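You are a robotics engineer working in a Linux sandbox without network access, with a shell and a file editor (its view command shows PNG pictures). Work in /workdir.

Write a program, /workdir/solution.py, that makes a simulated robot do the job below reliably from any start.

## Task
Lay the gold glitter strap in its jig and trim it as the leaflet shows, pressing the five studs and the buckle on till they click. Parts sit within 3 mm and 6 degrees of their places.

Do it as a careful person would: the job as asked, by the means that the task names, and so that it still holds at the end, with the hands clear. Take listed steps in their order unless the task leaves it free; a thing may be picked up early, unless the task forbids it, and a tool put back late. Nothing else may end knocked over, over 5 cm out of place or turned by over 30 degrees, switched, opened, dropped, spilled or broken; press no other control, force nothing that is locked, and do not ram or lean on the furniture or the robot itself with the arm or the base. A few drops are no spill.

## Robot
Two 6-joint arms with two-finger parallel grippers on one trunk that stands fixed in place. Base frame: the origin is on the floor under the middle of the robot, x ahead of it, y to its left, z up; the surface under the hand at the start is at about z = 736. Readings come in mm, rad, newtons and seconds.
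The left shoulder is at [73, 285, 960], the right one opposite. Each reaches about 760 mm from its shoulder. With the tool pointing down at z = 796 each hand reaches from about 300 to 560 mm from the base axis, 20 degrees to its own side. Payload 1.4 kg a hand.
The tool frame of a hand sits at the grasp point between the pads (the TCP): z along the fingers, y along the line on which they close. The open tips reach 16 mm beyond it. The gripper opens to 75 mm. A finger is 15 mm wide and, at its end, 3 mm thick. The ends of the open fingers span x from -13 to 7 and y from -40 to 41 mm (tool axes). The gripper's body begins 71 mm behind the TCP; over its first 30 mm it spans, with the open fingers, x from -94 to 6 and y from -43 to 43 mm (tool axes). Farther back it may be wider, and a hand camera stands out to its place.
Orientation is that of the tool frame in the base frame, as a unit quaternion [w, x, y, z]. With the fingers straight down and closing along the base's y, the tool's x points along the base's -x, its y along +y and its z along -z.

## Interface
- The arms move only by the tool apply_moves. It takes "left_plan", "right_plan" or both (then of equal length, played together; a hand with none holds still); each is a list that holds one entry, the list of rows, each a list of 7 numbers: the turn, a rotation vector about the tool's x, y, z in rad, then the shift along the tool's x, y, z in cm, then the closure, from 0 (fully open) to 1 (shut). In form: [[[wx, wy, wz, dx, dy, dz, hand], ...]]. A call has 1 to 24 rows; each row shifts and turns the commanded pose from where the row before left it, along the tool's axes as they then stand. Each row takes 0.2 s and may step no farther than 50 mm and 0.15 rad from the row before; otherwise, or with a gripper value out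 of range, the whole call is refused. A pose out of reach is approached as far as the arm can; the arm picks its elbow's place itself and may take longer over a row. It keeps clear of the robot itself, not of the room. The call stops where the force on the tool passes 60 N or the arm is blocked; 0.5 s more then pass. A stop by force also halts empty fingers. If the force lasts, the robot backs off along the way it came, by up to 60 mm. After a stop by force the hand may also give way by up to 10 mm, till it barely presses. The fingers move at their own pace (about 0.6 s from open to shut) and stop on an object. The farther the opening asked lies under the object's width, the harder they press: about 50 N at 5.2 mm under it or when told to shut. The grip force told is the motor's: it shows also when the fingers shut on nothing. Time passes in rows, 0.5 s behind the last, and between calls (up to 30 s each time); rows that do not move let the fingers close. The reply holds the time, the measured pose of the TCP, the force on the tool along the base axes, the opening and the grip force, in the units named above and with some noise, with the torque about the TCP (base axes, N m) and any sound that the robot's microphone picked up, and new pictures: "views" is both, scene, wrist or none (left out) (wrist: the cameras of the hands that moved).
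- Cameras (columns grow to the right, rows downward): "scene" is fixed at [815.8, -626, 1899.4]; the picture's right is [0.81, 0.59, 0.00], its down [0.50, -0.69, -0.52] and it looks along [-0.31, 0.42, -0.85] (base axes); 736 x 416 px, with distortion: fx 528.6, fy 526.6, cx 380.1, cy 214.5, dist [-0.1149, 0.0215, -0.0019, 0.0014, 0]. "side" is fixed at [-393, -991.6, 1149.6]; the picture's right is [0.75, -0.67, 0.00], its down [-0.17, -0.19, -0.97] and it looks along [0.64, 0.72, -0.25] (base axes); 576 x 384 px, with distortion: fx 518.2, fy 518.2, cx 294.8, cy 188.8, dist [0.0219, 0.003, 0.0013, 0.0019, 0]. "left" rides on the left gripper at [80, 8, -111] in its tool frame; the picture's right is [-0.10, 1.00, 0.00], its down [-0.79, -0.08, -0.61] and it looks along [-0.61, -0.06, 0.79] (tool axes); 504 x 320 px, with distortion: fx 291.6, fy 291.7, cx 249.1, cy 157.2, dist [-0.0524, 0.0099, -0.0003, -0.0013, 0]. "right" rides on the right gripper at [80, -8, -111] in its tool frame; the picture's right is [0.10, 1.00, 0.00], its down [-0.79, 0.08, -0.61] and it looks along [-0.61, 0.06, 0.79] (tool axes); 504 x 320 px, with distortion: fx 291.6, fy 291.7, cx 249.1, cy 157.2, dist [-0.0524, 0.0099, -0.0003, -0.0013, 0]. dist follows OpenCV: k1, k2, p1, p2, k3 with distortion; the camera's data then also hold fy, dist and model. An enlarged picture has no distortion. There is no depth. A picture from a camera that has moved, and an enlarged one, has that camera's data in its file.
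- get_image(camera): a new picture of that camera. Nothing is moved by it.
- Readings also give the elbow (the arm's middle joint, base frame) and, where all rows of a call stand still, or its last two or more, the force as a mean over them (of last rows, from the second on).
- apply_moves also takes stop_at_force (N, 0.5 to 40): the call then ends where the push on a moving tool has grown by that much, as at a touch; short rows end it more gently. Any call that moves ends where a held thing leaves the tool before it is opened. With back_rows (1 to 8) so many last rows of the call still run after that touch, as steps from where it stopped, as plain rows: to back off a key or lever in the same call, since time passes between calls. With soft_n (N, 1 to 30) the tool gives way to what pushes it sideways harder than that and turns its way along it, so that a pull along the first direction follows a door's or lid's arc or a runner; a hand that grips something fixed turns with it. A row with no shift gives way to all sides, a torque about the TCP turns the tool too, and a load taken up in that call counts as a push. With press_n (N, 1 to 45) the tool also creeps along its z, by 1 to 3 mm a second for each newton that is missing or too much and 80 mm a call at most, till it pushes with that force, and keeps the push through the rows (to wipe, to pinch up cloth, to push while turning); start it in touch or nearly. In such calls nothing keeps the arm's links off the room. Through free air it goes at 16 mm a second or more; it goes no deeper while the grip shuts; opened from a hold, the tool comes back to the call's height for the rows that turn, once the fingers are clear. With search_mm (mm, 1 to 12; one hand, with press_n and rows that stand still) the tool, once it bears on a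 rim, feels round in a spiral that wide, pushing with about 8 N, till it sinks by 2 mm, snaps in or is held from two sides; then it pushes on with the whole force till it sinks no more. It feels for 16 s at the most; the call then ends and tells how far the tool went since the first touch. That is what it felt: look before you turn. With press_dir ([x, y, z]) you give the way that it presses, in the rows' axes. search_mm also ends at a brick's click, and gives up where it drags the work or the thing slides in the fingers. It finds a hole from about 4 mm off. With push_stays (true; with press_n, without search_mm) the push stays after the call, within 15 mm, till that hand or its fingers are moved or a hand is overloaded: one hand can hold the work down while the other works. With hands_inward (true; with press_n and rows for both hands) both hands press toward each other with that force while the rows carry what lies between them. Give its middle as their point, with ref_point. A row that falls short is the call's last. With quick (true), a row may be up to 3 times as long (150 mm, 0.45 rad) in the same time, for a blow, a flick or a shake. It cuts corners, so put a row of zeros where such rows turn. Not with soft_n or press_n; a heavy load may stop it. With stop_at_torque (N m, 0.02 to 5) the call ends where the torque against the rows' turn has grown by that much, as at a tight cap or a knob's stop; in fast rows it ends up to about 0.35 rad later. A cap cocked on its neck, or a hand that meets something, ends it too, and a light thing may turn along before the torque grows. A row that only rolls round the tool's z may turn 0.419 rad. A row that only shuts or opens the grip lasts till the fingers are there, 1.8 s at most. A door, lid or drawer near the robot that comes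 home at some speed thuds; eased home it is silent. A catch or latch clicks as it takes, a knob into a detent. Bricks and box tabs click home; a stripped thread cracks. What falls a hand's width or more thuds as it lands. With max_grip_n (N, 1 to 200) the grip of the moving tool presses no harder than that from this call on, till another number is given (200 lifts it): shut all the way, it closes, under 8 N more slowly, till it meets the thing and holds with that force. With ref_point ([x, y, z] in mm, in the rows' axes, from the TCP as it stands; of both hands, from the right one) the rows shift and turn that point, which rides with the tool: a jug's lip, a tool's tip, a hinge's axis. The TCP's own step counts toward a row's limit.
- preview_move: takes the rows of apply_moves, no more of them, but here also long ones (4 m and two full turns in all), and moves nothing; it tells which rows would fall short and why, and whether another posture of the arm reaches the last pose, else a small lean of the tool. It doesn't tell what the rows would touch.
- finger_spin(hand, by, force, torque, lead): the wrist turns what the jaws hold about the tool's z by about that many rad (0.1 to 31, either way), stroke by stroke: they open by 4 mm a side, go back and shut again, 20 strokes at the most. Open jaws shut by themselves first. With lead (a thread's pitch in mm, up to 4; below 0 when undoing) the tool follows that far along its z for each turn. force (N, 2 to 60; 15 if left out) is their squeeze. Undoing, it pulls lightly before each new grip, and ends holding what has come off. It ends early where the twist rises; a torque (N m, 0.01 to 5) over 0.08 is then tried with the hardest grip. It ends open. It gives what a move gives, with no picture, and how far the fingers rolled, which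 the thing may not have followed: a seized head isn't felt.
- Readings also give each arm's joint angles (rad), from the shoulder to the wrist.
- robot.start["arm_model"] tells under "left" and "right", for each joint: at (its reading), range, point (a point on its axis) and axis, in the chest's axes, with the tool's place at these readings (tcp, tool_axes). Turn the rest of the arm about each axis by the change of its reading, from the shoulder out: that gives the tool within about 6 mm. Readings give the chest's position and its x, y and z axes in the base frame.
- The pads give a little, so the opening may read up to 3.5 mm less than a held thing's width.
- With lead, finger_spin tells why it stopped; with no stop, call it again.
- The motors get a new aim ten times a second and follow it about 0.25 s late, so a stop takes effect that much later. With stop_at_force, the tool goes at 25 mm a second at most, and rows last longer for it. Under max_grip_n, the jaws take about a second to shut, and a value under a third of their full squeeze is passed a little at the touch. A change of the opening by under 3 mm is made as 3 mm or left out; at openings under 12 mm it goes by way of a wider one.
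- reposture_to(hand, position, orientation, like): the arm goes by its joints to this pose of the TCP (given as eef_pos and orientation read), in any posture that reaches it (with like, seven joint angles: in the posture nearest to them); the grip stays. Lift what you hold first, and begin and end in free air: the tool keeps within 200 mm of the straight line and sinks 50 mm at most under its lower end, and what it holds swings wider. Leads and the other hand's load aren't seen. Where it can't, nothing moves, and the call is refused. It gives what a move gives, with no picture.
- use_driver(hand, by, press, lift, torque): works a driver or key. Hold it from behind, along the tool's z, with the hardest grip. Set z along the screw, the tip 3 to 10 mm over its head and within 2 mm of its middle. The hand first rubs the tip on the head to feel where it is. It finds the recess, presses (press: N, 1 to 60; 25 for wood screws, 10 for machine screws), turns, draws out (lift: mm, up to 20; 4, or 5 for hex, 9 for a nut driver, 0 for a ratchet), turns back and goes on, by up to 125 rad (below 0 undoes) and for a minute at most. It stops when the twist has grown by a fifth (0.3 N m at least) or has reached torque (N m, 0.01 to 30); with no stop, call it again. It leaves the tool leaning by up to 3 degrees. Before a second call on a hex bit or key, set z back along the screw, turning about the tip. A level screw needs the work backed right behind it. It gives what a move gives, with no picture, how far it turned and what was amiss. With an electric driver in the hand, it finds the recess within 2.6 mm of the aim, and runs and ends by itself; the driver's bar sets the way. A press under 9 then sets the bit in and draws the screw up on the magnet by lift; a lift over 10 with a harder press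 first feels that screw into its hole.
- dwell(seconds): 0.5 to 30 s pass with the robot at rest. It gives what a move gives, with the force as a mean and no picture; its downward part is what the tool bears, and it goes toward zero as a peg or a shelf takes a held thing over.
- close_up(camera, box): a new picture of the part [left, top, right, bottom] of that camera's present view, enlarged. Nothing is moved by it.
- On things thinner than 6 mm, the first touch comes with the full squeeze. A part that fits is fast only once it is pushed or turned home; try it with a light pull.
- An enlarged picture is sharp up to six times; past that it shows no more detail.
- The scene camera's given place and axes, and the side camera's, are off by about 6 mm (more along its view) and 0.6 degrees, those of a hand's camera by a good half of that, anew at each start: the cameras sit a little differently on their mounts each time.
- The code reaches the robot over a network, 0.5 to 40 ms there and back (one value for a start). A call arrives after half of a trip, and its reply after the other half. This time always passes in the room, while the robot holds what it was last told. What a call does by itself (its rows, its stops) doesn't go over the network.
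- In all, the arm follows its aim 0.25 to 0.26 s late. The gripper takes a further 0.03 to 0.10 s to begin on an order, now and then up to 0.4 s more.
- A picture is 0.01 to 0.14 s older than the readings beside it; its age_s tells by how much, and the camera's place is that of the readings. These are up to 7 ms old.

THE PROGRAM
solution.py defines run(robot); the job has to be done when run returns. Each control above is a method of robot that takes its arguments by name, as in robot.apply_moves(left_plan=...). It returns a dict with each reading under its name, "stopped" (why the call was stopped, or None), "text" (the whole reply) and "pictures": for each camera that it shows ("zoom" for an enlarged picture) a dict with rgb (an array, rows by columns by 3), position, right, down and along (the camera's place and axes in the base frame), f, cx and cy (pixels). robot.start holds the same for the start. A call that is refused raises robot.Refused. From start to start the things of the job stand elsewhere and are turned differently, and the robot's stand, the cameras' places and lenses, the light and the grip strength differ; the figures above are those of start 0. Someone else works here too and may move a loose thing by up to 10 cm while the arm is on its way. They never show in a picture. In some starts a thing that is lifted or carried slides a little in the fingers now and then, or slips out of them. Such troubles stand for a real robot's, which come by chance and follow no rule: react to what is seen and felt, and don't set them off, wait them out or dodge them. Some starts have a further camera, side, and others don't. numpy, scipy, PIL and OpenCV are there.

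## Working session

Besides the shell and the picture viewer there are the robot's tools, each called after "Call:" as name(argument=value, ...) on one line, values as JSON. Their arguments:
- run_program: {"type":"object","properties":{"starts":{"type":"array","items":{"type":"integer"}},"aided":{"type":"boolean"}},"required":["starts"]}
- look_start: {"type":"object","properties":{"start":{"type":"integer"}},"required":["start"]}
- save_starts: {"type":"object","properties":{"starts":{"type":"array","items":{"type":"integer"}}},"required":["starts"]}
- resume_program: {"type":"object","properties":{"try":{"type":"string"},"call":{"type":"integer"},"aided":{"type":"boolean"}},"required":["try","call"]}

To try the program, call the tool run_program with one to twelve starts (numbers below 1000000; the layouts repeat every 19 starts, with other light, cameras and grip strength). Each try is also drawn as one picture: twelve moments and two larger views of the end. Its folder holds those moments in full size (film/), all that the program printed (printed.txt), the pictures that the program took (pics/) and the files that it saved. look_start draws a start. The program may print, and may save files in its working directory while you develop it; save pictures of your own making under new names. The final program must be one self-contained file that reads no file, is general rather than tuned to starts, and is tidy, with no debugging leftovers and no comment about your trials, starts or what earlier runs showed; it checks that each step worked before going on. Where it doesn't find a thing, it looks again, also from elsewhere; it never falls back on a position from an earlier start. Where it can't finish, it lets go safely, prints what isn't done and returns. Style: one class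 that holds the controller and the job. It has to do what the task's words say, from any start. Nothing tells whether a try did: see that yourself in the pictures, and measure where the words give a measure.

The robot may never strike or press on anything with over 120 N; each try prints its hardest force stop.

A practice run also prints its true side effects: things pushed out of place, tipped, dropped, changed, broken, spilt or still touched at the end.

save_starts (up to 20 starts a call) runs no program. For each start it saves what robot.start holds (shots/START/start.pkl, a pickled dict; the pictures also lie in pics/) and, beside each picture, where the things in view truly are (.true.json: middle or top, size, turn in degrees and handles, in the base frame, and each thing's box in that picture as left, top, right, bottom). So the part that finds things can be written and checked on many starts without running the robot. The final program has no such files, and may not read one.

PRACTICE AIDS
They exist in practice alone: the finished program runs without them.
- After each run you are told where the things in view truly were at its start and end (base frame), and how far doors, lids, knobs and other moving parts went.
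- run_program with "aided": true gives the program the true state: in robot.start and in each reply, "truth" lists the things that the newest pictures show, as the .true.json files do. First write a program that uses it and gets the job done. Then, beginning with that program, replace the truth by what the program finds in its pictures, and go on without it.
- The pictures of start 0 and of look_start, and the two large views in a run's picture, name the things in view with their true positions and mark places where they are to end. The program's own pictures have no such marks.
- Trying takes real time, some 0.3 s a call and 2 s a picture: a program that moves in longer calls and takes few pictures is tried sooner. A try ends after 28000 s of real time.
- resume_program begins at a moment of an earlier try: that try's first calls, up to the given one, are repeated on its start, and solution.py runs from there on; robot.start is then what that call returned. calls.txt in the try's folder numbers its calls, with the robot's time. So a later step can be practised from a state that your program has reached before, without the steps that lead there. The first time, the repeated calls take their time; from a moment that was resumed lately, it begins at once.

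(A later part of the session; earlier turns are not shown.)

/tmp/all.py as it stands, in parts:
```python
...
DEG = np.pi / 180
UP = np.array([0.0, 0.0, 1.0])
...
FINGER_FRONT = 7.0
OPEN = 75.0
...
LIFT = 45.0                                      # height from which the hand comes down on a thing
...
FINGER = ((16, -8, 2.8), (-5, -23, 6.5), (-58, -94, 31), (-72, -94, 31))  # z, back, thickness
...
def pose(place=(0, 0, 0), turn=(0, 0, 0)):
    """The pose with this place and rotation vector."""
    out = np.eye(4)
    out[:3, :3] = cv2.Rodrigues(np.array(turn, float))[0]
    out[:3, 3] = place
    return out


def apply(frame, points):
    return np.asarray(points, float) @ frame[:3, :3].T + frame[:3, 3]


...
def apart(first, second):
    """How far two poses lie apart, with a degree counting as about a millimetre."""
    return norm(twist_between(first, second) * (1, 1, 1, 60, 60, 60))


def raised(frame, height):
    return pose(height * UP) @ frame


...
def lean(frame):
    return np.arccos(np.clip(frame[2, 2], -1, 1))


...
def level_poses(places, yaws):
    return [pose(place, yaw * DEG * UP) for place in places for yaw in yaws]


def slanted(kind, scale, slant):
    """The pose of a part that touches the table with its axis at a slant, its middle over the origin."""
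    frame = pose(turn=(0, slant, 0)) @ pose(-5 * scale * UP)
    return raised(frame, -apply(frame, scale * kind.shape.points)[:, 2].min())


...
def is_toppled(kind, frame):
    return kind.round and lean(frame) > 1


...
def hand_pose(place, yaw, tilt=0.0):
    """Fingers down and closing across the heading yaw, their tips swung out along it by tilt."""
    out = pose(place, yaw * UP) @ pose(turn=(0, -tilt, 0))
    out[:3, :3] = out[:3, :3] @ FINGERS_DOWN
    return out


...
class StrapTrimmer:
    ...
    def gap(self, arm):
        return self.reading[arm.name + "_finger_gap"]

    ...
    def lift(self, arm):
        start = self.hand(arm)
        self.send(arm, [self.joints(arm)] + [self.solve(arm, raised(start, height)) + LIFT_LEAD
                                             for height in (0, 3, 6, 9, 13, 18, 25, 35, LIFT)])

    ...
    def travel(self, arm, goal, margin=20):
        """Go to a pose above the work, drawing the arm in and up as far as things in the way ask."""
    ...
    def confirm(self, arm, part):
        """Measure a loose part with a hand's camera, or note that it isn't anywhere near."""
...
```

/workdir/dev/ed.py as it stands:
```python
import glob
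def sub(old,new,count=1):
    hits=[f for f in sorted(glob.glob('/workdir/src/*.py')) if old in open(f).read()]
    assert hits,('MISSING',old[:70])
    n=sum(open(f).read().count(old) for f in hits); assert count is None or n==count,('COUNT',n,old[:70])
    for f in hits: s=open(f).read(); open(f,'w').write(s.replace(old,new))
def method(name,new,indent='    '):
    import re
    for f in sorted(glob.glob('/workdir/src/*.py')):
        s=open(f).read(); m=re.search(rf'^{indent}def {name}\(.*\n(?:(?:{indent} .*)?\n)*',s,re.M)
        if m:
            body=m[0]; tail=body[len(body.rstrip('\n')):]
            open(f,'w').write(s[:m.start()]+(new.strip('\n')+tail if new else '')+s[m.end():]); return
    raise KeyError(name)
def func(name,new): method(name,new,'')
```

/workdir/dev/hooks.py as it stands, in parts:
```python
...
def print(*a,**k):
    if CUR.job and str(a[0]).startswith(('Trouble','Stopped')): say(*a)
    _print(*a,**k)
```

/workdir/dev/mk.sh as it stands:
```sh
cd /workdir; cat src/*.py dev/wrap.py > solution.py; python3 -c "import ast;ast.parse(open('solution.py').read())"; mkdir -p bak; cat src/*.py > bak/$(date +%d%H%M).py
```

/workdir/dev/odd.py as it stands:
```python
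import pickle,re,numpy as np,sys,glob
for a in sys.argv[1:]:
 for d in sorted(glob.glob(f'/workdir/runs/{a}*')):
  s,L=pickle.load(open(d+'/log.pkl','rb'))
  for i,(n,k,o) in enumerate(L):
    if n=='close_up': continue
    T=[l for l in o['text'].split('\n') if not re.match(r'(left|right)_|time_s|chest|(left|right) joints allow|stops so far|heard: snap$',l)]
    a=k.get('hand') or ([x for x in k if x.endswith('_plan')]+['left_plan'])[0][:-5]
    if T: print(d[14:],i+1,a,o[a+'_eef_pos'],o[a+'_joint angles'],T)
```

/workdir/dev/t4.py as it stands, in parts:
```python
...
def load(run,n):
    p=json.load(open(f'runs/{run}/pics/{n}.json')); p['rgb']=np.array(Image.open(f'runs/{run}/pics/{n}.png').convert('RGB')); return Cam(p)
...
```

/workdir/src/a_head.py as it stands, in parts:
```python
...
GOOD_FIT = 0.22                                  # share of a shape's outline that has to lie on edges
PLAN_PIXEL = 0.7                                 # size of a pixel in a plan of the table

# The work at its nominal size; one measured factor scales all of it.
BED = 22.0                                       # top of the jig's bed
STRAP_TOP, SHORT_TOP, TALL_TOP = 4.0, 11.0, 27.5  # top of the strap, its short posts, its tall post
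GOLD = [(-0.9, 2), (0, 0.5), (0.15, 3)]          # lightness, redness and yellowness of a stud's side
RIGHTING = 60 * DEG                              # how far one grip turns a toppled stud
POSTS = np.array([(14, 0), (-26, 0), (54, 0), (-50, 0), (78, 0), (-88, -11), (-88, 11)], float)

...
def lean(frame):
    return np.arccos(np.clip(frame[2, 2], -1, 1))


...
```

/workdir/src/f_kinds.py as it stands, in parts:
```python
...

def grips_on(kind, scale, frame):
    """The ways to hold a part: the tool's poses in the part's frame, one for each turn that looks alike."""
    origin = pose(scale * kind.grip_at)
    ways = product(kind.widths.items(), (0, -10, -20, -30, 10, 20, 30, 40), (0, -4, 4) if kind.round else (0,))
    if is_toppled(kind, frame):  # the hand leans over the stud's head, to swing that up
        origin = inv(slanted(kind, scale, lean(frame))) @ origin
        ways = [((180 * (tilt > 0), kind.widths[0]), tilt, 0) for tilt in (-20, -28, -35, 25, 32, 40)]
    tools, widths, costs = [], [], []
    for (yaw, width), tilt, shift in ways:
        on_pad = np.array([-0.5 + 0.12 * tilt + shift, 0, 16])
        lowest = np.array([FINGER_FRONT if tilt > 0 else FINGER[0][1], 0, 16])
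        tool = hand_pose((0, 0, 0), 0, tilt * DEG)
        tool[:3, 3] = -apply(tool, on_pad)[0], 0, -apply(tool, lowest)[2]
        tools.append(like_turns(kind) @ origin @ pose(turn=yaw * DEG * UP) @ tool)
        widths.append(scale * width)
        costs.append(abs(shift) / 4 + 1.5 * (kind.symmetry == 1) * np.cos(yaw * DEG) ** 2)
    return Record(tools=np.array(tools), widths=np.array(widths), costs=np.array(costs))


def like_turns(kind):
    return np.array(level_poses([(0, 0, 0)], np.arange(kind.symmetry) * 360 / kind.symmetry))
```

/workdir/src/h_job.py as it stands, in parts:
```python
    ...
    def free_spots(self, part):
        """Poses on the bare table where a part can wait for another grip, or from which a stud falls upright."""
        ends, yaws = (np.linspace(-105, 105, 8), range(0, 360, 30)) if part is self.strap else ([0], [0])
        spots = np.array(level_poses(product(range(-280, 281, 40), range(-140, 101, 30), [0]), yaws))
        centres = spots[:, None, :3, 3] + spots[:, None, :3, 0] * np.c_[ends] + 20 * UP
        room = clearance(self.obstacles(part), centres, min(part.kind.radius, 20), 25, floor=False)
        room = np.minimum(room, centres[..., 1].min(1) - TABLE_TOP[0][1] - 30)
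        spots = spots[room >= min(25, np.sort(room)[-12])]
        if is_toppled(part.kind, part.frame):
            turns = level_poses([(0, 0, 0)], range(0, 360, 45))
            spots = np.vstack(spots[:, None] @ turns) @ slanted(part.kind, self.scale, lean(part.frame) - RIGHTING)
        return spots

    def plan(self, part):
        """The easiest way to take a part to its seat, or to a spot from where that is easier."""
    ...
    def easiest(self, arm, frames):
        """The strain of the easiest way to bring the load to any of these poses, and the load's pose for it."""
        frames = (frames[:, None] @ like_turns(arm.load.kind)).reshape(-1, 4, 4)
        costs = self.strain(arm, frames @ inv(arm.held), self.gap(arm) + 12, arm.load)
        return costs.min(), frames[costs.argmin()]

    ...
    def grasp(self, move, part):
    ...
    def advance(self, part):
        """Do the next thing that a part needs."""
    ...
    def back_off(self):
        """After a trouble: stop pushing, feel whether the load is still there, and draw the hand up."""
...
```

```bash
cd /workdir/dev; export OMP_NUM_THREADS=1; python3 - <<'EOF'
from ed import *
sub("""GOLD = [(-0.9, 2), (0, 0.5), (0.15, 3)]          # lightness, redness and yellowness of a stud's side
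RIGHTING = 60 * DEG                              # how far one grip turns a toppled stud
""","")
sub("""PLAN_PIXEL = 0.7                                 # size of a pixel in a plan of the table
""","""PLAN_PIXEL = 0.7                                 # size of a pixel in a plan of the table
GOLD = [(-0.9, 2), (0, 0.5), (0.15, 3)]          # lightness, redness and yellowness of a stud's side
""")
sub("""            turns = level_poses([(0, 0, 0)], range(0, 360, 45))
            spots = np.vstack(spots[:, None] @ turns) @ slanted(part.kind, self.scale, lean(part.frame) - RIGHTING)
""","""            slants = [pose(turn=yaw * DEG * UP) @ slanted(part.kind, self.scale, lean(part.frame) - righting * DEG)
                      for yaw, righting in product(range(0, 360, 45), (42, 60))]
            spots = np.vstack(spots[:, None] @ slants)
""")
sub("np.arccos(np.clip(frame[2, 2], -1, 1))","np.arccos(np.clip(frame[..., 2, 2], -1, 1))")
sub("self.gap(arm) + 12, arm.load)\n","self.gap(arm) + 12, arm.load) + 10 * lean(frames)\n")
func("grips_on",'''
def grips_on(kind, scale, frame):
    """The ways to hold a part: the tool's poses in the part's frame, one for each turn that looks alike."""
    origin, toppled = pose(scale * kind.grip_at), is_toppled(kind, frame)
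    ways = product(kind.widths.items(), (0, -10, -20, -30, 10, 20, 30, 40), (0, -4, 4) if kind.round else (0,))
    if toppled:  # where there is room, the hand leans over the stud's head, to swing that up
        origin = inv(slanted(kind, scale, lean(frame))) @ origin
        ways = [((180 * (tilt > 0), kind.widths[0]), tilt, 0) for tilt in (0, -20, -28, -35, 8, 25, 32, 40)]
    tools, widths, costs = [], [], []
    for (yaw, width), tilt, shift in ways:
        on_pad = np.array([-0.5 + 0.12 * tilt + shift, 0, 16])
        lowest = np.array([FINGER_FRONT if tilt > 0 else FINGER[0][1], 0, 16])
        tool = hand_pose((0, 0, 0), 0, tilt * DEG)
        tool[:3, 3] = -apply(tool, on_pad)[0], 0, -apply(tool, lowest)[2]
        tools.append(like_turns(kind) @ origin @ pose(turn=yaw * DEG * UP) @ tool)
        widths.append(scale * width)
        may_tip = (kind.symmetry == 1) * np.cos(yaw * DEG) ** 2
        costs.append(abs(shift) / 4 + 1.5 * may_tip + 10 * (toppled and abs(tilt) < 15))
    return Record(tools=np.array(tools), widths=np.array(widths), costs=np.array(costs))
''')
EOF
cat state.py; cat exp.py; python3 state.py 039_start27 360; cd ..; sh dev/mk.sh
```

```text
# python3 dev/state.py RUN n1 n2.. : dump job state after call n (next call should be a picture) -> dev/states/RUN_time.pkl
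from replay import *
d=rundir(sys.argv[1]); N=list(map(int,sys.argv[2:])); os.makedirs('/workdir/dev/states',exist_ok=True)
G={}; src=open(d+'/solution.py').read().replace('/workdir/dev/hooks.py',d+'/hooks.py'); exec(src,G)
class R(Replay):
    def __getattr__(s,n):
        g=Replay.__getattr__(s,n)
        def f(**kw):
            if len(s.log) in N:
                t=s.L[len(s.log)-1][2].get('time_s'); print(len(s.log),t,'next',n)
                pickle.dump((s.start,{k:v for k,v in vars(job).items() if k!='robot'}),open(f'/workdir/dev/states/{os.path.basename(d)}_{len(s.log)}.pkl','wb'))
            return g(**kw)
        return f
job=G['Dev'](R(d,max(N)+1))
try: job.work()
except End: pass
def experiment(s):
    s.parts=make_parts(); s.strap=s.parts[0]
    s.reading=s.robot.dwell(seconds=.5)
    for arm in s.arms: s.renew_aim(arm); arm.parked=True; arm.gap=OPEN
    s.find_jig=lambda:0; s.calibrate=lambda a:0
    s.work()
Trouble with the strap: the strap isn't seen in the hand
Trouble with the large white ring: the arm can't follow its path
Trouble with the yellow stud: the yellow stud isn't under the fingers
Trouble with the yellow stud: the yellow stud isn't seen in the hand
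360 None next apply_moves
```

```bash
cd /workdir; cat dev/calls.py; python3 dev/calls.py 039_start27 354 363 | cut -c1-200; grep -n " 53[0-9]\.\| 52[0-9]\." runs/039_start27/calls.txt | cut -c1-120; cat > dev/exp.py <<'EOF'
def experiment(s):
    s.reading=s.robot.dwell(seconds=.5); s.todo={}; s.ill_poses=[]
    p=s.parts[3]
    for _ in range(9):
        if p.checked: break
        try: s.advance(p)
        except RuntimeError as e: print(e); s.back_off()
EOF
echo 039_start27_360 > dev/queue.txt
```

```text
# python3 dev/calls.py RUN a b : raw readings of calls a..b (1-based count as in trace)
from replay import *
d=rundir(sys.argv[1]); s,L=pickle.load(open(d+'/log.pkl','rb'))
for i in range(int(sys.argv[2]),int(sys.argv[3])+1):
    n,k,o=L[i-1]
    if n=='apply_moves':
        a=[x for x in k if x.endswith('_plan')][0][:-5]
        print(i,a[0],len(k[a+'_plan'][0]),np.array(o[a+'_eef_pos']),np.array(o[a+'_ft_force']),o[a+'_finger_gap'],round(75*(1-k[a+'_plan'][0][-1][6]),1),o[a+'_grasp_force'],o.get('heard',''))
356 r 24 [ 371.8 -344.8  896.6] [ 0.3 -0.2  1. ] 75.0 75.0 0.1 
357 r 24 [284.4 -58.2 812.6] [0.4 0.  0.5] 75.0 75.0 0.0 
358 r 1 [284.3 -58.  812.3] [0.  0.6 1.4] 75.0 75.0 0.1 
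361 r 24 [284.8 -69.5 814. ] [-1.5 -0.7 -0.8] 75.0 75.0 0.1 
362 r 2 [287.8 -67.3 815.3] [-2.8 -1.3  0.2] 75.0 75.0 0.0 
356:356 525.3 s apply_moves
357:357 530.6 s apply_moves
358:358 531.3 s apply_moves
359:359 531.3 s close_up
360:360 531.4 s close_up
361:361 537.2 s apply_moves
362:362 538.1 s apply_moves
363:363 538.1 s close_up
364:364 539.6 s apply_moves
```

Call:
resume_program(try="039_start27", call=360, aided=true)

```text
start 27: the program ran to its end; ended at 702 s after 107 calls; force stops 0; side effects: wj trim heart is still touched; picture: runs/040_start27/film.png
truly, at the start (base frame, mm): glitter strap middle [391.0, 173.0, 768.0], turned -60.0 degrees; large petal ring middle [229.0, -218.0, 752.0], turned -103.0 degrees; small petal ring middle [233.0, -139.0, 752.0], turned 78.0 degrees; yellow bead stud middle [250.0, -51.0, 754.0], turned -96.0 degrees; teal jewel stud middle [257.0, -354.0, 754.0], turned 145.0 degrees; teal jewel stud middle [410.0, -139.0, 754.0], turned -151.0 degrees; red jewel stud middle [284.0, -223.0, 754.0], turned -122.0 degrees; red jewel stud middle [427.0, -97.0, 754.0], turned 15.0 degrees; trim buckle middle [341.0, -239.0, 752.0], turned -79.0 degrees; strap leaflet middle [614.0, -28.0, 887.0], turned -99.0 degrees
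truly, at the end (base frame, mm): glitter strap middle [359.0, -23.0, 783.0], turned -97.0 degrees; large petal ring middle [357.0, -37.0, 778.0], turned -36.0 degrees; small petal ring middle [357.0, -37.0, 786.0], turned 113.0 degrees; yellow bead stud middle [290.0, -73.0, 800.0], turned 93.0 degrees; teal jewel stud middle [257.0, -354.0, 754.0], turned 145.0 degrees; teal jewel stud middle [409.0, -139.0, 754.0], turned -151.0 degrees; red jewel stud middle [229.0, -278.0, 754.0], turned -119.0 degrees; red jewel stud middle [465.0, -97.0, 754.0], turned 31.0 degrees; trim buckle middle [341.0, -239.0, 752.0], turned -79.0 degrees; strap leaflet middle [614.0, -28.0, 887.0], turned -99.0 degrees
039_start27_360
the arm can't follow its path
something keeps the hand from its place
[0l DROPjig p-2 BACK BAD0 FIND [0l p4 [1r BACK [1r p2 [2r p1 [3r BACK [3rT [3l DROPmid BACK BAD3 FIND [3r [3rT [3lT BACK FIND [3l FIND [3rT [3r FIND [3rT BACK [3lT | real 481 cpu 24
```

```bash
cd /workdir; cut -c1-150 runs/040_start27/trace.txt; python3 dev/odd.py 040_start27 | cut -c1-300; python3 - <<'EOF'
import pickle
s,L=pickle.load(open('/workdir/runs/040_start27/log.pkl','rb')); last=None
for i,(n,k,o) in enumerate(L):
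    t=[t for t in o.get('truth') or [] if 'yellow' in t['name']]
    if t:
        c=([round(x) for x in t[0]['centre']],t[0]['tilt'])
        if c!=last: print(i+1,c); last=c
EOF
```

```text
1 PLAN yellow stud left 18.77 tilt -81 at [ 59. -72. 8.] 89 halt [ 2.58 -82.58] t 532.70
4 see q 0.00 [-1. 6.9 -7.4 88. 15.8 2.5] sd 10.00 NO
4 BACKOFF
7 FIND yellow stud
17 PLAN yellow stud left 0.06 tilt 0 at [-274. -82. -0.] 0 halt None t 552.20
22 see q 0.31 [ 1.9 12.7 3.7 5. 10.1 -0.1] sd 1.00 NO
23 see q 0.26 [ -2.8 -2.3 4.2 -17.1 -48.2 -38.6] sd 1.30 NO
24 see q 0.18 [ 6.1 -2.4 5.1 51.6 -60.5 -74.7] sd 1.00 NO
24 FIND yellow stud
34 PLAN yellow stud right 3.14 tilt 24 at [340. -64. 13.] 176 halt [ 3.59 -80. ] t 577.80
37 see q 0.34 [ 0.1 -6.5 -20. -0.2 177. 4.4] sd 0.80
37 PLAN yellow stud right 3.28 tilt -10 at [340. -70. -7.] 0 halt None t 591.30
40 FIND yellow stud
58 see q 0.38 [ -2.3 2.6 -12.8 0.1 -178.3 3.8] sd 1.80
64 see q 0.51 [ 0.1 -6.1 8.2 -88.1 -5.8 7.1] sd 1.00
64 PLAN yellow stud right 110.74 tilt 68 at [ 57. -72. 9.] 88 halt [ 3.59 -80. ] t 637.00
67 see q 0.62 [ 2.7 -2.5 -0.5 -15.9 96.7 1.3] sd 0.70
69 see q 0.62 [ 0.2 -0.3 1. -14.7 98.7 -0.6] sd 0.50
77 settle 8 [-2. 0.6 2.4 -0.5 1.1 -0.2]
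78 see q 0.66 [ 0. 0.3 -1.3 -14.1 93.9 -0. ] sd 0.40
84 BACKOFF
87 PLAN yellow stud left 16.80 tilt -82 at [ 60. -74. 8.] 90 halt [ 2.61 -82.61] t 665.70
93 see q 0.56 [ -1.8 2.4 2.8 -13.8 95. 0. ] sd 0.50
97 see q 0.55 [ -0.3 2.4 1.4 -11.1 80.3 1.6] sd 0.40
103 see q 0.62 [ -0.3 -0.6 -0.1 -14.2 98.4 2.2] sd 0.30
105 settle 2 [ 0.2 -0.1 -0.9 -0. 0.4 0.5]
106 gap 13.30 59.30
040_start27 2 right [295.9, -63.4, 797.1] [0.834, 0.314, 0.0, 2.26, 0.445, 1.431, -2.049] ['right hand out of reach, approached as far as the arm can: row 9 (row 9: joint 6 at its end (1 is at the shoulder); short by 2.0 mm and 0.07 rad)']
1 ([289, -72, 755], 90)
107 ([290, -73, 800], 90)
```

```bash
cd /workdir/dev; export OMP_NUM_THREADS=1; python3 - <<'EOF'
from ed import *
method("fetch",'''
    def fetch(self, part):
        """Go to a loose part and lift it; if it lies otherwise than thought, only note how it lies."""
        move, planned = self.plan(part), part.frame
        arm = move.arm
        arm.gap = OPEN
        try:
            self.travel(arm, raised(planned @ move.tool, LIFT))
        except RuntimeError:
            if part.troubles > 1:
                self.confirm(arm, part)
            raise
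        self.confirm(arm, part)
        if not part.lost and apart(planned, part.frame) < 18:
            self.grasp(move, part)
            part.halt = move.halt
            self.lift(arm)
''')
EOF
python3 state.py 039_start27 358 | tail -1; echo 039_start27_358 > queue.txt; cd ..; sh dev/mk.sh
```

```text
358 531.3 next close_up
```

Call:
resume_program(try="039_start27", call=358, aided=true)

```text
start 27: the program ran to its end; ended at 675 s after 107 calls; force stops 0; side effects: none; picture: runs/041_start27/film.png
truly, at the start (base frame, mm): glitter strap middle [391.0, 173.0, 768.0], turned -60.0 degrees; large petal ring middle [229.0, -218.0, 752.0], turned -103.0 degrees; small petal ring middle [233.0, -139.0, 752.0], turned 78.0 degrees; yellow bead stud middle [250.0, -51.0, 754.0], turned -96.0 degrees; teal jewel stud middle [257.0, -354.0, 754.0], turned 145.0 degrees; teal jewel stud middle [410.0, -139.0, 754.0], turned -151.0 degrees; red jewel stud middle [284.0, -223.0, 754.0], turned -122.0 degrees; red jewel stud middle [427.0, -97.0, 754.0], turned 15.0 degrees; trim buckle middle [341.0, -239.0, 752.0], turned -79.0 degrees; strap leaflet middle [614.0, -28.0, 887.0], turned -99.0 degrees
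truly, at the end (base frame, mm): glitter strap middle [360.0, -22.0, 783.0], turned -97.0 degrees; large petal ring middle [358.0, -36.0, 778.0], turned -36.0 degrees; small petal ring middle [358.0, -36.0, 786.0], turned 114.0 degrees; yellow bead stud middle [358.0, -36.0, 797.0], turned -88.0 degrees; teal jewel stud middle [257.0, -354.0, 754.0], turned 145.0 degrees; teal jewel stud middle [409.0, -139.0, 754.0], turned -151.0 degrees; red jewel stud middle [229.0, -278.0, 754.0], turned -119.0 degrees; red jewel stud middle [465.0, -97.0, 754.0], turned 31.0 degrees; trim buckle middle [341.0, -239.0, 752.0], turned -79.0 degrees; strap leaflet middle [614.0, -28.0, 887.0], turned -99.0 degrees
039_start27_358
something keeps the hand from its place
the arm can't follow its path
[0l DROPjig p-2 BACK BAD0 FIND [0l p4 [1r BACK [1r p2 [2r p1 [3r BACK [3rT [3l DROPmid BACK BAD3 FIND [3r [3r [3rT BACK [3rT FIND [3l p3 snap F19 BACK | real 421 cpu 12
```

```bash
cd /workdir; cut -c1-150 runs/041_start27/trace.txt; python3 dev/odd.py 041_start27 | cut -c1-300; python3 dev/calls.py 041_start27 92 104
```

```text
1 PLAN yellow stud right 0.00 tilt 0 at [ 57. -66. 0.] 0 halt None t 532.60
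4 see q 0.58 [ 0.7 -6.3 7. -85.7 -12.1 -0.8] sd 0.60
4 PLAN yellow stud right 105.51 tilt 67 at [ 59. -71. 7.] 87 halt [ 2.47 -77.53] t 536.00
6 see q 0.64 [ 0.4 -3.7 1.2 -2.1 -12.6 1.2] sd 0.60
8 see q 0.63 [-0.6 -0.9 1.5 -1.6 11.1 0.1] sd 0.50
18 settle 9 [-1.9 1.3 3. 0.8 0.7 -0.1]
19 see q 0.67 [-0.3 0.2 -2.1 -1.1 8.6 0.1] sd 0.40
20 BACKOFF
23 PLAN yellow stud right 111.21 tilt 70 at [ 58. -75. 7.] 90 halt [ 2.61 -77.39] t 558.60
25 see q 0.61 [ 0.3 0.4 1.4 -0.5 1.3 -0.1] sd 0.60
28 see q 0.68 [ 1.2 0.3 0.6 2. -12.2 -0.2] sd 0.50
35 see q 0.67 [-0.1 0.2 0.1 -1.4 10.4 0.1] sd 0.40
44 settle 9 [-0.4 0.7 2.2 0.3 0.8 -0.5]
45 gap 12.90 59.00
47 load q 0.61 [ 0.3 -1.1 0.3 -0.1 -0. -0. ] sd 0.70 alt 0.61
53 FIND yellow stud
64 PLAN yellow stud left 0.21 tilt 0 at [-205. 12. -1.] 0 halt None t 613.30
68 see q 0.60 [ 1. -0.4 2.8 -0.2 0.2 0. ] sd 0.50
71 see q 0.53 [-0.2 -0.4 0.8 -0.1 0.1 -0. ] sd 0.40
73 see q 0.64 [-0.8 0.3 -0.2 -0.1 0.3 -0. ] sd 0.30
74 settle 1 [ 0.8 0.6 0.7 0.2 -0.6 0.3]
75 gap 13.10 58.90
77 load q 0.59 [ 1.1 -0.4 1.7 -0.2 0.1 0. ] sd 0.50 alt 0.66
79 ENGAGE q [-0.97 0.69 1.38 1.03 0.01 -1.77] yaw -59
82 load q 0.59 [ 0.4 0.1 -0.4 0.3 0. -0. ] sd 0.50 alt 0.60
83 seat q 0.63 [-0.5 0.7 0.4 -0.1 -0.4 -0.4] sd 0.30 OFF [ 1.7 -1.9 13.2] 0.00 true [ 1.5 -2.1 14.3] 1 F 0.90
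86 load q 0.61 [ 0.3 0.1 -0.3 0.3 0. -0. ] sd 0.50 alt 0.62
87 seat q 0.64 [-1.8 1.6 0.3 -0.1 -0.3 -0.1] sd 0.30 OFF [ 1.4 -1.5 11.5] 0.00 true [ 1.5 -2.1 12.3] 1 F 1.10
88 settle 1 [-0.1 0.1 0.9 0.5 -0. 0.3]
90 seat q 0.62 [-1.5 0.9 -0.5 -0.1 -0.3 -0.2] sd 0.30 OFF [-1.9 -0.2 6.8] 0.00 true [-1.7 -0.5 7.3] 1 F 5.60
92 seat q 0.63 [-1.1 0.8 -0.2 -0.1 -0.3 -0.3] sd 0.30 OFF [1.4 2.4 6.5] 0.00 true [1. 1.8 7.3] 1 F 4.80
94 seat q 0.63 [-1.5 0.3 0. -0.1 -0.3 -0.2] sd 0.30 OFF [0.4 0.3 1.7] 0.00 true [ 0.2 -0.3 2.3] 0 F 3.50
94 PRESS grip
95 [ 0.1 -1.8 -1.9 -0.5 -0. -0.1] [-1.4, 0.9, 9.9] 13.10
96 HEARD snap None
96 [ 0.1 -2.5 -4.8 -0.8 -0. -0.1] [-0.7, 1.0, 18.7] 13.10
97 [ 0.7 -0.5 -2.2 -0.3 -0.2 -0.1] [0.3, -1.4, 8.5] 13.10
98 [ 0.4 -0.3 -1.4 -0.2 -0.2 -0.1] [0.0, 0.0, 6.1] 13.10
100 BACKOFF
103 INSPECT yellow stud
106 seat q 0.65 [-2.3 0.8 -0. -0.2 -0. -0.2] sd 0.30 true [ 0.2 -0.3 1.3] 0
107 see q 0.52 [-0.2 -0.5 1.6 0. -0.1 0. ] sd 0.60
107 -> 3 True [-0.2 -0.5 1.6] 0.00
041_start27 99 left [354.3, -45.8, 814.7] [0.958, 0.757, 0.0, 1.449, 0.901, 1.567, -1.791] ["left hand out of reach, approached as far as the arm can: row 1 (row 1: the arm can't take that pose from this posture; short by 0.0 mm and 0.052 rad)"]
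93 l 15 [353.8 -46.  814.9] [-1.6  0.3  3.5] 13.1 0.0 59.1 
95 l 2 [352.  -45.9 812.9] [-1.4  0.9  9.9] 13.1 0.0 59.0 
96 l 2 [351.4 -45.8 810. ] [-0.7  1.  18.7] 13.1 0.0 59.1 snap
97 l 4 [353.2 -46.6 812.7] [ 0.3 -1.4  8.5] 13.1 0.0 59.0 
98 l 4 [353.5 -46.4 813.5] [0.  0.  6.1] 13.1 0.0 58.6 
99 l 3 [354.3 -45.8 814.7] [-1.3  2.1 -0.1] 33.1 33.1 0.1 
101 l 4 [354.5 -45.8 814.8] [-0.5  0.3  0. ] 33.1 33.1 0.1 
102 l 10 [354.1 -45.9 859.9] [ 0.1  0.9 -2.3] 33.1 33.1 0.0 
104 l 24 [353.7 -33.5 859.6] [-5.1  5.4 -1.2] 74.8 75.0 0.1 
```

```bash
cd /workdir; rm -f dev/inject; sh dev/mk.sh
```

```text
(no output)
```

Call:
run_program(starts=[39,40,41,42,43,44,45,46,47,48,49,50], aided=true)

```text
start 39: the program ran to its end; ended at 937 s after 702 calls; force stops 0; side effects: none; picture: runs/042_start39/film.png
truly, at the start (base frame, mm): glitter strap middle [439.0, 232.0, 768.0], turned 64.0 degrees; large petal ring middle [599.0, 191.0, 752.0], turned 150.0 degrees; small petal ring middle [546.0, 14.0, 752.0], turned 59.0 degrees; yellow bead stud middle [397.0, 51.0, 755.0], turned 139.0 degrees; teal jewel stud middle [307.0, -104.0, 755.0], turned 139.0 degrees; teal jewel stud middle [601.0, -16.0, 755.0], turned 151.0 degrees; red jewel stud middle [426.0, -132.0, 755.0], turned 47.0 degrees; red jewel stud middle [626.0, 90.0, 755.0], turned 167.0 degrees; trim buckle middle [399.0, -58.0, 752.0], turned 13.0 degrees
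truly, at the end (base frame, mm): glitter strap middle [520.0, 206.0, 785.0], turned -100.0 degrees; large petal ring middle [518.0, 191.0, 780.0], turned -159.0 degrees; small petal ring middle [517.0, 191.0, 788.0], turned 110.0 degrees; yellow bead stud middle [517.0, 192.0, 799.0], turned -171.0 degrees; teal jewel stud middle [510.0, 151.0, 782.0], turned -172.0 degrees; teal jewel stud middle [524.0, 232.0, 782.0], turned -170.0 degrees; red jewel stud middle [506.0, 127.0, 782.0], turned 90.0 degrees; red jewel stud middle [529.0, 256.0, 782.0], turned -164.0 degrees; trim buckle middle [535.0, 295.0, 780.0], turned 80.0 degrees
Done: the strap lies in its jig with all its trims on.
[0l [0l p1 [1l p4 [2l [2l p1 [3l p1 snap F39 [4r [4l p1 snap F33 [5l p3 snap F35 [6l [6l p2 snap F41 [7r [7l p1 snap F26 [8l p1 snap F21 BACK | real 750 cpu 90

start 40: the program ran to its end; ended at 960 s after 672 calls; force stops 0; side effects: none; picture: runs/042_start40/film.png
truly, at the start (base frame, mm): glitter strap middle [412.0, 291.0, 768.0], turned 168.0 degrees; large petal ring middle [398.0, 100.0, 750.0], turned -150.0 degrees; small petal ring middle [469.0, -270.0, 750.0], turned -167.0 degrees; yellow bead stud middle [659.0, -161.0, 753.0], turned 168.0 degrees; teal jewel stud middle [329.0, 37.0, 753.0], turned -37.0 degrees; teal jewel stud middle [566.0, -164.0, 753.0], turned 95.0 degrees; red jewel stud middle [367.0, -110.0, 753.0], turned 21.0 degrees; red jewel stud middle [318.0, -25.0, 753.0], turned 158.0 degrees; trim buckle middle [480.0, -144.0, 750.0], turned -70.0 degrees; strap leaflet middle [710.0, 194.0, 873.0], turned -92.0 degrees
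truly, at the end (base frame, mm): glitter strap middle [499.0, 86.0, 782.0], turned -93.0 degrees; large petal ring middle [499.0, 72.0, 777.0], turned 87.0 degrees; small petal ring middle [498.0, 72.0, 785.0], turned 57.0 degrees; yellow bead stud middle [498.0, 72.0, 795.0], turned 158.0 degrees; teal jewel stud middle [500.0, 111.0, 779.0], turned 164.0 degrees; teal jewel stud middle [496.0, 32.0, 779.0], turned 55.0 degrees; red jewel stud middle [501.0, 135.0, 779.0], turned -118.0 degrees; red jewel stud middle [495.0, 9.0, 779.0], turned -163.0 degrees; trim buckle middle [503.0, 172.0, 777.0], turned -92.0 degrees
Done: the strap lies in its jig with all its trims on.
[0l p1 [1l p1 [2r [2l p1 [3r [3l p1 snap F33 [4l p3 snap F39 [5r [5l p1 snap F34 [6l p4 snap F40 [7l p9 snap F35 [8r [8l snap p1 F6 BAD2 BACK | real 771 cpu 81

start 41: the program ran to its end; ended at 808 s after 638 calls; force stops 0; side effects: none; picture: runs/042_start41/film.png
truly, at the start (base frame, mm): glitter strap middle [460.0, 139.0, 769.0], turned 65.0 degrees; large petal ring middle [389.0, -112.0, 748.0], turned -125.0 degrees; small petal ring middle [561.0, -252.0, 748.0], turned -132.0 degrees; yellow bead stud middle [331.0, -64.0, 751.0], turned -168.0 degrees; teal jewel stud middle [543.0, -143.0, 751.0], turned -68.0 degrees; teal jewel stud middle [369.0, -471.0, 751.0], turned -167.0 degrees; red jewel stud middle [514.0, -482.0, 751.0], turned -16.0 degrees; red jewel stud middle [486.0, -444.0, 751.0], turned 34.0 degrees; trim buckle middle [536.0, -368.0, 748.0], turned -62.0 degrees
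truly, at the end (base frame, mm): glitter strap middle [485.0, -132.0, 778.0], turned -96.0 degrees; large petal ring middle [484.0, -145.0, 774.0], turned 83.0 degrees; small petal ring middle [483.0, -145.0, 781.0], turned -124.0 degrees; yellow bead stud middle [484.0, -145.0, 792.0], turned -20.0 degrees; teal jewel stud middle [488.0, -107.0, 776.0], turned -68.0 degrees; teal jewel stud middle [480.0, -183.0, 776.0], turned -169.0 degrees; red jewel stud middle [478.0, -205.0, 776.0], turned -138.0 degrees; red jewel stud middle [490.0, -85.0, 776.0], turned 86.0 degrees; trim buckle middle [494.0, -49.0, 774.0], turned 85.0 degrees
Trouble with the first teal stud: something keeps the hand from its place
Done: the strap lies in its jig with all its trims on.
[0l [0r p2 [1r p3 [2r p2 [3r p1 snap F35 [4r BACK [4r p1 snap F36 [5r p2 snap F35 [6r p5 snap F34 [7r p1 snap F35 [8r p3 snap F22 BACK | real 658 cpu 77

start 42: the program ran to its end; ended at 1076 s after 761 calls; force stops 0; side effects: none; picture: runs/042_start42/film.png
truly, at the start (base frame, mm): glitter strap middle [437.0, 355.0, 756.0], turned -143.0 degrees; large petal ring middle [304.0, -239.0, 746.0], turned 162.0 degrees; small petal ring middle [327.0, -178.0, 746.0], turned -168.0 degrees; yellow bead stud middle [516.0, -98.0, 748.0], turned 180.0 degrees; teal jewel stud middle [449.0, -235.0, 748.0], turned 131.0 degrees; teal jewel stud middle [281.0, -87.0, 748.0], turned 23.0 degrees; red jewel stud middle [390.0, -223.0, 748.0], turned 31.0 degrees; red jewel stud middle [606.0, -328.0, 748.0], turned -168.0 degrees; trim buckle middle [512.0, -283.0, 746.0], turned -164.0 degrees; strap leaflet middle [680.0, -28.0, 873.0], turned -104.0 degrees
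truly, at the end (base frame, mm): glitter strap middle [447.0, 26.0, 778.0], turned -101.0 degrees; large petal ring middle [444.0, 12.0, 773.0], turned -41.0 degrees; small petal ring middle [444.0, 11.0, 782.0], turned -12.0 degrees; yellow bead stud middle [444.0, 12.0, 793.0], turned -158.0 degrees; teal jewel stud middle [452.0, 52.0, 776.0], turned -118.0 degrees; teal jewel stud middle [436.0, -29.0, 776.0], turned 179.0 degrees; red jewel stud middle [457.0, 76.0, 776.0], turned -176.0 degrees; red jewel stud middle [431.0, -53.0, 776.0], turned -125.0 degrees; trim buckle middle [465.0, 115.0, 774.0], turned -101.0 degrees
Trouble with the first teal stud: stopped in row 9 (left hand): the held thing left the tool; the commanded pose is now the measured one
Trouble with the buckle: stopped in row 18 (right hand): the held thing left the tool; the commanded pose is now the measured one
Done: the strap lies in its jig with all its trims on.
[0l p1 [1r p1 [2r p1 [3r p1 snap F20 [4l STOP BACK BAD4 FIND [4rT FIND [4rT [4r [4r [4l p3 snap F20 [5r FIND [5rT [5r FIND [5lT FIND [5l p2 snap F21 [6r [6l p2 snap F21 [7r p1 snap F20 [8r STOP BACK BAD8 FIND [8l p1 snap F34 BACK | real 808 cpu 109

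start 43: the program ran to its end; ended at 714 s after 557 calls; force stops 0; side effects: none; picture: runs/042_start43/film.png
truly, at the start (base frame, mm): glitter strap middle [345.0, -101.0, 760.0], turned 82.0 degrees; large petal ring middle [399.0, -233.0, 746.0], turned 62.0 degrees; small petal ring middle [424.0, -78.0, 746.0], turned -60.0 degrees; yellow bead stud middle [371.0, -156.0, 748.0], turned 132.0 degrees; teal jewel stud middle [383.0, -121.0, 748.0], turned 57.0 degrees; teal jewel stud middle [479.0, -230.0, 748.0], turned -142.0 degrees; red jewel stud middle [524.0, -460.0, 748.0], turned -58.0 degrees; red jewel stud middle [555.0, -227.0, 748.0], turned -122.0 degrees; trim buckle middle [398.0, -16.0, 746.0], turned -14.0 degrees
truly, at the end (base frame, mm): glitter strap middle [504.0, -67.0, 778.0], turned -86.0 degrees; large petal ring middle [506.0, -82.0, 774.0], turned 95.0 degrees; small petal ring middle [506.0, -82.0, 782.0], turned -55.0 degrees; yellow bead stud middle [505.0, -82.0, 793.0], turned -86.0 degrees; teal jewel stud middle [508.0, -123.0, 776.0], turned 77.0 degrees; teal jewel stud middle [502.0, -41.0, 776.0], turned -150.0 degrees; red jewel stud middle [501.0, -16.0, 776.0], turned 130.0 degrees; red jewel stud middle [510.0, -147.0, 776.0], turned 56.0 degrees; trim buckle middle [498.0, 23.0, 774.0], turned 94.0 degrees
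Trouble with the yellow stud: the arm can't follow its path
Done: the strap lies in its jig with all its trims on.
[0r p1 [1r p1 [2r p1 [3r p1 snap F11 BACK [4r p1 snap F11 [5r snap p5 F5 [6r snap p1 F6 [7r p1 snap F12 [8l p1 snap F34 BACK | real 598 cpu 70

start 44: the program ran to its end; ended at 807 s after 600 calls; force stops 0; side effects: none; picture: runs/042_start44/film.png
truly, at the start (base frame, mm): glitter strap middle [571.0, 205.0, 753.0], turned 70.0 degrees; large petal ring middle [581.0, -10.0, 741.0], turned -144.0 degrees; small petal ring middle [349.0, -292.0, 741.0], turned -11.0 degrees; yellow bead stud middle [482.0, -359.0, 743.0], turned -4.0 degrees; teal jewel stud middle [540.0, -129.0, 743.0], turned -122.0 degrees; teal jewel stud middle [353.0, 25.0, 743.0], turned -81.0 degrees; red jewel stud middle [313.0, -367.0, 743.0], turned -27.0 degrees; red jewel stud middle [550.0, -258.0, 743.0], turned -102.0 degrees; trim buckle middle [556.0, -199.0, 741.0], turned -165.0 degrees; strap leaflet middle [708.0, -194.0, 869.0], turned -101.0 degrees
truly, at the end (base frame, mm): glitter strap middle [477.0, -107.0, 772.0], turned -100.0 degrees; large petal ring middle [475.0, -120.0, 768.0], turned 139.0 degrees; small petal ring middle [475.0, -120.0, 776.0], turned 49.0 degrees; yellow bead stud middle [474.0, -121.0, 786.0], turned 76.0 degrees; teal jewel stud middle [481.0, -82.0, 770.0], turned 69.0 degrees; teal jewel stud middle [468.0, -160.0, 770.0], turned 58.0 degrees; red jewel stud middle [464.0, -184.0, 770.0], turned -8.0 degrees; red jewel stud middle [485.0, -58.0, 770.0], turned -83.0 degrees; trim buckle middle [491.0, -20.0, 768.0], turned -99.0 degrees
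Done: the strap lies in its jig with all its trims on.
[0l [0r p1 [1l [1r p1 [2r p4 [3r p1 snap F27 [4r p4 snap F26 [5r p6 snap F18 [6r p2 snap F32 [7r p1 snap F27 [8r p1 snap F38 BACK | real 669 cpu 76

start 45: the program ran to its end; ended at 850 s after 592 calls; force stops 0; side effects: none; picture: runs/042_start45/film.png
truly, at the start (base frame, mm): glitter strap middle [454.0, 230.0, 761.0], turned -19.0 degrees; large petal ring middle [538.0, -11.0, 743.0], turned 109.0 degrees; small petal ring middle [322.0, -171.0, 743.0], turned -24.0 degrees; yellow bead stud middle [293.0, -107.0, 745.0], turned 155.0 degrees; teal jewel stud middle [365.0, -33.0, 745.0], turned 67.0 degrees; teal jewel stud middle [398.0, 59.0, 745.0], turned -58.0 degrees; red jewel stud middle [317.0, -308.0, 745.0], turned 34.0 degrees; red jewel stud middle [303.0, 49.0, 745.0], turned -58.0 degrees; trim buckle middle [399.0, -259.0, 743.0], turned -11.0 degrees
truly, at the end (base frame, mm): glitter strap middle [458.0, 45.0, 773.0], turned -95.0 degrees; large petal ring middle [457.0, 31.0, 769.0], turned 85.0 degrees; small petal ring middle [457.0, 31.0, 776.0], turned -5.0 degrees; yellow bead stud middle [457.0, 31.0, 786.0], turned 157.0 degrees; teal jewel stud middle [461.0, 69.0, 771.0], turned 118.0 degrees; teal jewel stud middle [454.0, -6.0, 771.0], turned 90.0 degrees; red jewel stud middle [452.0, -29.0, 771.0], turned -65.0 degrees; red jewel stud middle [463.0, 92.0, 771.0], turned -109.0 degrees; trim buckle middle [466.0, 128.0, 769.0], turned 85.0 degrees
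Done: the strap lies in its jig with all its trims on.
[0l p1 [1r p3 [2r p2 [3l p4 snap F19 [4l p1 snap F30 [5r p1 snap F28 [6l p1 snap F28 [7r p1 snap F28 [8r [8l p1 snap F40 BACK | real 669 cpu 72

start 46: the program ran to its end; ended at 722 s after 534 calls; force stops 0; side effects: none; picture: runs/042_start46/film.png
truly, at the start (base frame, mm): glitter strap middle [391.0, 173.0, 768.0], turned -60.0 degrees; large petal ring middle [229.0, -218.0, 752.0], turned -103.0 degrees; small petal ring middle [233.0, -139.0, 752.0], turned 78.0 degrees; yellow bead stud middle [250.0, -51.0, 754.0], turned -96.0 degrees; teal jewel stud middle [257.0, -353.0, 754.0], turned 145.0 degrees; teal jewel stud middle [411.0, -139.0, 754.0], turned -151.0 degrees; red jewel stud middle [284.0, -223.0, 754.0], turned -122.0 degrees; red jewel stud middle [427.0, -97.0, 754.0], turned 15.0 degrees; trim buckle middle [341.0, -238.0, 752.0], turned -79.0 degrees; strap leaflet middle [614.0, -28.0, 887.0], turned -99.0 degrees
truly, at the end (base frame, mm): glitter strap middle [359.0, -25.0, 783.0], turned -96.0 degrees; large petal ring middle [358.0, -39.0, 778.0], turned 24.0 degrees; small petal ring middle [358.0, -38.0, 786.0], turned -7.0 degrees; yellow bead stud middle [358.0, -39.0, 797.0], turned -26.0 degrees; teal jewel stud middle [353.0, -78.0, 781.0], turned 125.0 degrees; teal jewel stud middle [362.0, 1.0, 781.0], turned 169.0 degrees; red jewel stud middle [351.0, -102.0, 781.0], turned -78.0 degrees; red jewel stud middle [365.0, 24.0, 781.0], turned 4.0 degrees; trim buckle middle [369.0, 62.0, 779.0], turned -96.0 degrees
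Trouble with the large white ring: the arm can't follow its path
Trouble with the second teal stud: the arm can't follow its path
Done: the strap lies in its jig with all its trims on.
[0l p1 [1r BACK [1r p1 [2r p1 [3l p1 snap F28 [4r p1 snap F20 [5r p1 snap F25 BACK [6r p4 snap F38 [7r p2 snap F28 [8r p1 snap F34 BACK | real 612 cpu 73

start 47: the program ran to its end; ended at 1443 s after 916 calls; force stops 0; side effects: none; picture: runs/042_start47/film.png
truly, at the start (base frame, mm): glitter strap middle [356.0, 206.0, 757.0], turned 91.0 degrees; large petal ring middle [397.0, -76.0, 744.0], turned 38.0 degrees; small petal ring middle [495.0, -156.0, 744.0], turned 29.0 degrees; yellow bead stud middle [289.0, 159.0, 746.0], turned -141.0 degrees; teal jewel stud middle [323.0, -181.0, 746.0], turned -60.0 degrees; teal jewel stud middle [499.0, 303.0, 746.0], turned 113.0 degrees; red jewel stud middle [551.0, -71.0, 746.0], turned 142.0 degrees; red jewel stud middle [486.0, -105.0, 746.0], turned -174.0 degrees; trim buckle middle [390.0, 86.0, 744.0], turned 70.0 degrees
truly, at the end (base frame, mm): glitter strap middle [448.0, 194.0, 775.0], turned -83.0 degrees; large petal ring middle [449.0, 181.0, 770.0], turned 97.0 degrees; small petal ring middle [450.0, 181.0, 778.0], turned -112.0 degrees; yellow bead stud middle [450.0, 181.0, 789.0], turned -80.0 degrees; teal jewel stud middle [445.0, 219.0, 773.0], turned 31.0 degrees; teal jewel stud middle [499.0, 303.0, 746.0], turned 113.0 degrees; red jewel stud middle [551.0, -71.0, 746.0], turned 142.0 degrees; red jewel stud middle [486.0, -105.0, 746.0], turned -174.0 degrees; trim buckle middle [391.0, 86.0, 744.0], turned 71.0 degrees
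Trouble with the small pink ring: something keeps the hand from its place
Trouble with the small pink ring: something keeps the hand from its place
Trouble with the small pink ring: something keeps the hand from its place
Stopped: the second teal stud can't be set. Not done: second teal stud, first red stud, second red stud, buckle
[0l p1 [1l [1l p1 [2r [2l BACK [2l BACK [2l BACK [2l p2 [3l p3 snap F30 [4l [4l p1 snap F21 FIND [5lT FIND [5rT [5r FIND [5rT [5r FIND [5rT [5r FIND [5rT [5r FIND [5rT [5r FIND [5rT [5r FIND [5rT [5r FIND [5rT [5r FIND [5rT [5r FIND [5rT [5r FIND [5rT [5r FIND [5rT [5r FIND [5rT [5r FIND [5rT [5r FIND [5rT [5r FIND [5lT FIND [5rT [5r FIND [5rT [5r FIND [5rT [5r FIND [5rT BACK | real 1004 cpu 198

start 48: the program ran to its end; ended at 711 s after 518 calls; force stops 0; side effects: none; picture: runs/042_start48/film.png
truly, at the start (base frame, mm): glitter strap middle [322.0, 225.0, 768.0], turned -142.0 degrees; large petal ring middle [278.0, -56.0, 747.0], turned 115.0 degrees; small petal ring middle [251.0, -165.0, 747.0], turned -94.0 degrees; yellow bead stud middle [370.0, -302.0, 749.0], turned 40.0 degrees; teal jewel stud middle [460.0, -111.0, 749.0], turned 155.0 degrees; teal jewel stud middle [559.0, -287.0, 749.0], turned -100.0 degrees; red jewel stud middle [362.0, -209.0, 749.0], turned 143.0 degrees; red jewel stud middle [444.0, -157.0, 749.0], turned 158.0 degrees; trim buckle middle [277.0, 182.0, 747.0], turned -44.0 degrees; strap leaflet middle [616.0, 57.0, 882.0], turned -92.0 degrees
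truly, at the end (base frame, mm): glitter strap middle [380.0, 30.0, 779.0], turned -85.0 degrees; large petal ring middle [382.0, 16.0, 774.0], turned 156.0 degrees; small petal ring middle [381.0, 16.0, 783.0], turned -171.0 degrees; yellow bead stud middle [382.0, 16.0, 794.0], turned -61.0 degrees; teal jewel stud middle [378.0, 57.0, 777.0], turned -4.0 degrees; teal jewel stud middle [386.0, -25.0, 777.0], turned 100.0 degrees; red jewel stud middle [376.0, 81.0, 777.0], turned -147.0 degrees; red jewel stud middle [388.0, -50.0, 777.0], turned -25.0 degrees; trim buckle middle [372.0, 120.0, 775.0], turned -84.0 degrees
Done: the strap lies in its jig with all its trims on.
[0l p1 [1l FIND [1l p2 [2r p1 [3r p2 snap F22 [4r p1 snap F28 [5r p1 snap F21 [6r p1 snap F20 [7r p2 snap F20 [8l p7 snap F19 BACK | real 616 cpu 74

start 49: the program ran to its end; ended at 669 s after 522 calls; force stops 0; side effects: none; picture: runs/042_start49/film.png
truly, at the start (base frame, mm): glitter strap middle [270.0, 237.0, 770.0], turned 136.0 degrees; large petal ring middle [455.0, 119.0, 748.0], turned -151.0 degrees; small petal ring middle [307.0, -295.0, 748.0], turned 176.0 degrees; yellow bead stud middle [438.0, -170.0, 750.0], turned 165.0 degrees; teal jewel stud middle [327.0, 21.0, 750.0], turned 133.0 degrees; teal jewel stud middle [507.0, -55.0, 750.0], turned -87.0 degrees; red jewel stud middle [282.0, -75.0, 750.0], turned 148.0 degrees; red jewel stud middle [340.0, -165.0, 750.0], turned -134.0 degrees; trim buckle middle [456.0, -57.0, 748.0], turned 144.0 degrees; strap leaflet middle [652.0, -49.0, 886.0], turned -88.0 degrees
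truly, at the end (base frame, mm): glitter strap middle [387.0, -23.0, 780.0], turned -89.0 degrees; large petal ring middle [388.0, -37.0, 775.0], turned -88.0 degrees; small petal ring middle [387.0, -37.0, 783.0], turned 121.0 degrees; yellow bead stud middle [387.0, -37.0, 794.0], turned 42.0 degrees; teal jewel stud middle [386.0, 3.0, 777.0], turned 102.0 degrees; teal jewel stud middle [388.0, -77.0, 777.0], turned -68.0 degrees; red jewel stud middle [389.0, -101.0, 777.0], turned 138.0 degrees; red jewel stud middle [386.0, 27.0, 777.0], turned -54.0 degrees; trim buckle middle [385.0, 65.0, 775.0], turned 92.0 degrees
Done: the strap lies in its jig with all its trims on.
[0l FIND [0l p1 [1l p1 [2r p1 [3r p1 snap F20 [4r p1 snap F20 [5r p2 snap F21 [6r snap p4 F5 [7r p2 snap F9 [8r p1 snap F20 BACK | real 579 cpu 76

start 50: the program ran to its end; ended at 904 s after 655 calls; force stops 0; side effects: none; picture: runs/042_start50/film.png
truly, at the start (base frame, mm): glitter strap middle [423.0, -14.0, 744.0], turned -67.0 degrees; large petal ring middle [577.0, 30.0, 734.0], turned -129.0 degrees; small petal ring middle [554.0, -155.0, 734.0], turned 150.0 degrees; yellow bead stud middle [594.0, -62.0, 737.0], turned -154.0 degrees; teal jewel stud middle [332.0, -14.0, 737.0], turned -127.0 degrees; teal jewel stud middle [337.0, -61.0, 737.0], turned 126.0 degrees; red jewel stud middle [434.0, 124.0, 737.0], turned 138.0 degrees; red jewel stud middle [449.0, 4.0, 737.0], turned -43.0 degrees; trim buckle middle [552.0, 175.0, 734.0], turned 83.0 degrees; strap leaflet middle [739.0, 208.0, 858.0], turned -83.0 degrees
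truly, at the end (base frame, mm): glitter strap middle [490.0, 90.0, 765.0], turned -79.0 degrees; large petal ring middle [493.0, 77.0, 760.0], turned 162.0 degrees; small petal ring middle [493.0, 76.0, 768.0], turned -167.0 degrees; yellow bead stud middle [492.0, 77.0, 778.0], turned -174.0 degrees; teal jewel stud middle [485.0, 114.0, 762.0], turned 62.0 degrees; teal jewel stud middle [500.0, 40.0, 762.0], turned -163.0 degrees; red jewel stud middle [504.0, 17.0, 762.0], turned 57.0 degrees; red jewel stud middle [481.0, 136.0, 762.0], turned 171.0 degrees; trim buckle middle [474.0, 171.0, 760.0], turned 101.0 degrees
Trouble with the buckle: stopped in row 8 (left hand): the held thing left the tool; the commanded pose is now the measured one
Done: the strap lies in its jig with all its trims on.
[0l p1 [1l [1l p1 [2r [2l p1 [3r [3l p1 snap F22 [4l p3 snap F11 [5l snap p2 F6 [6l p1 snap F21 [7l p3 snap F11 [8l STOP BACK BAD8 FIND [8l p1 snap F29 BACK | real 685 cpu 83
```

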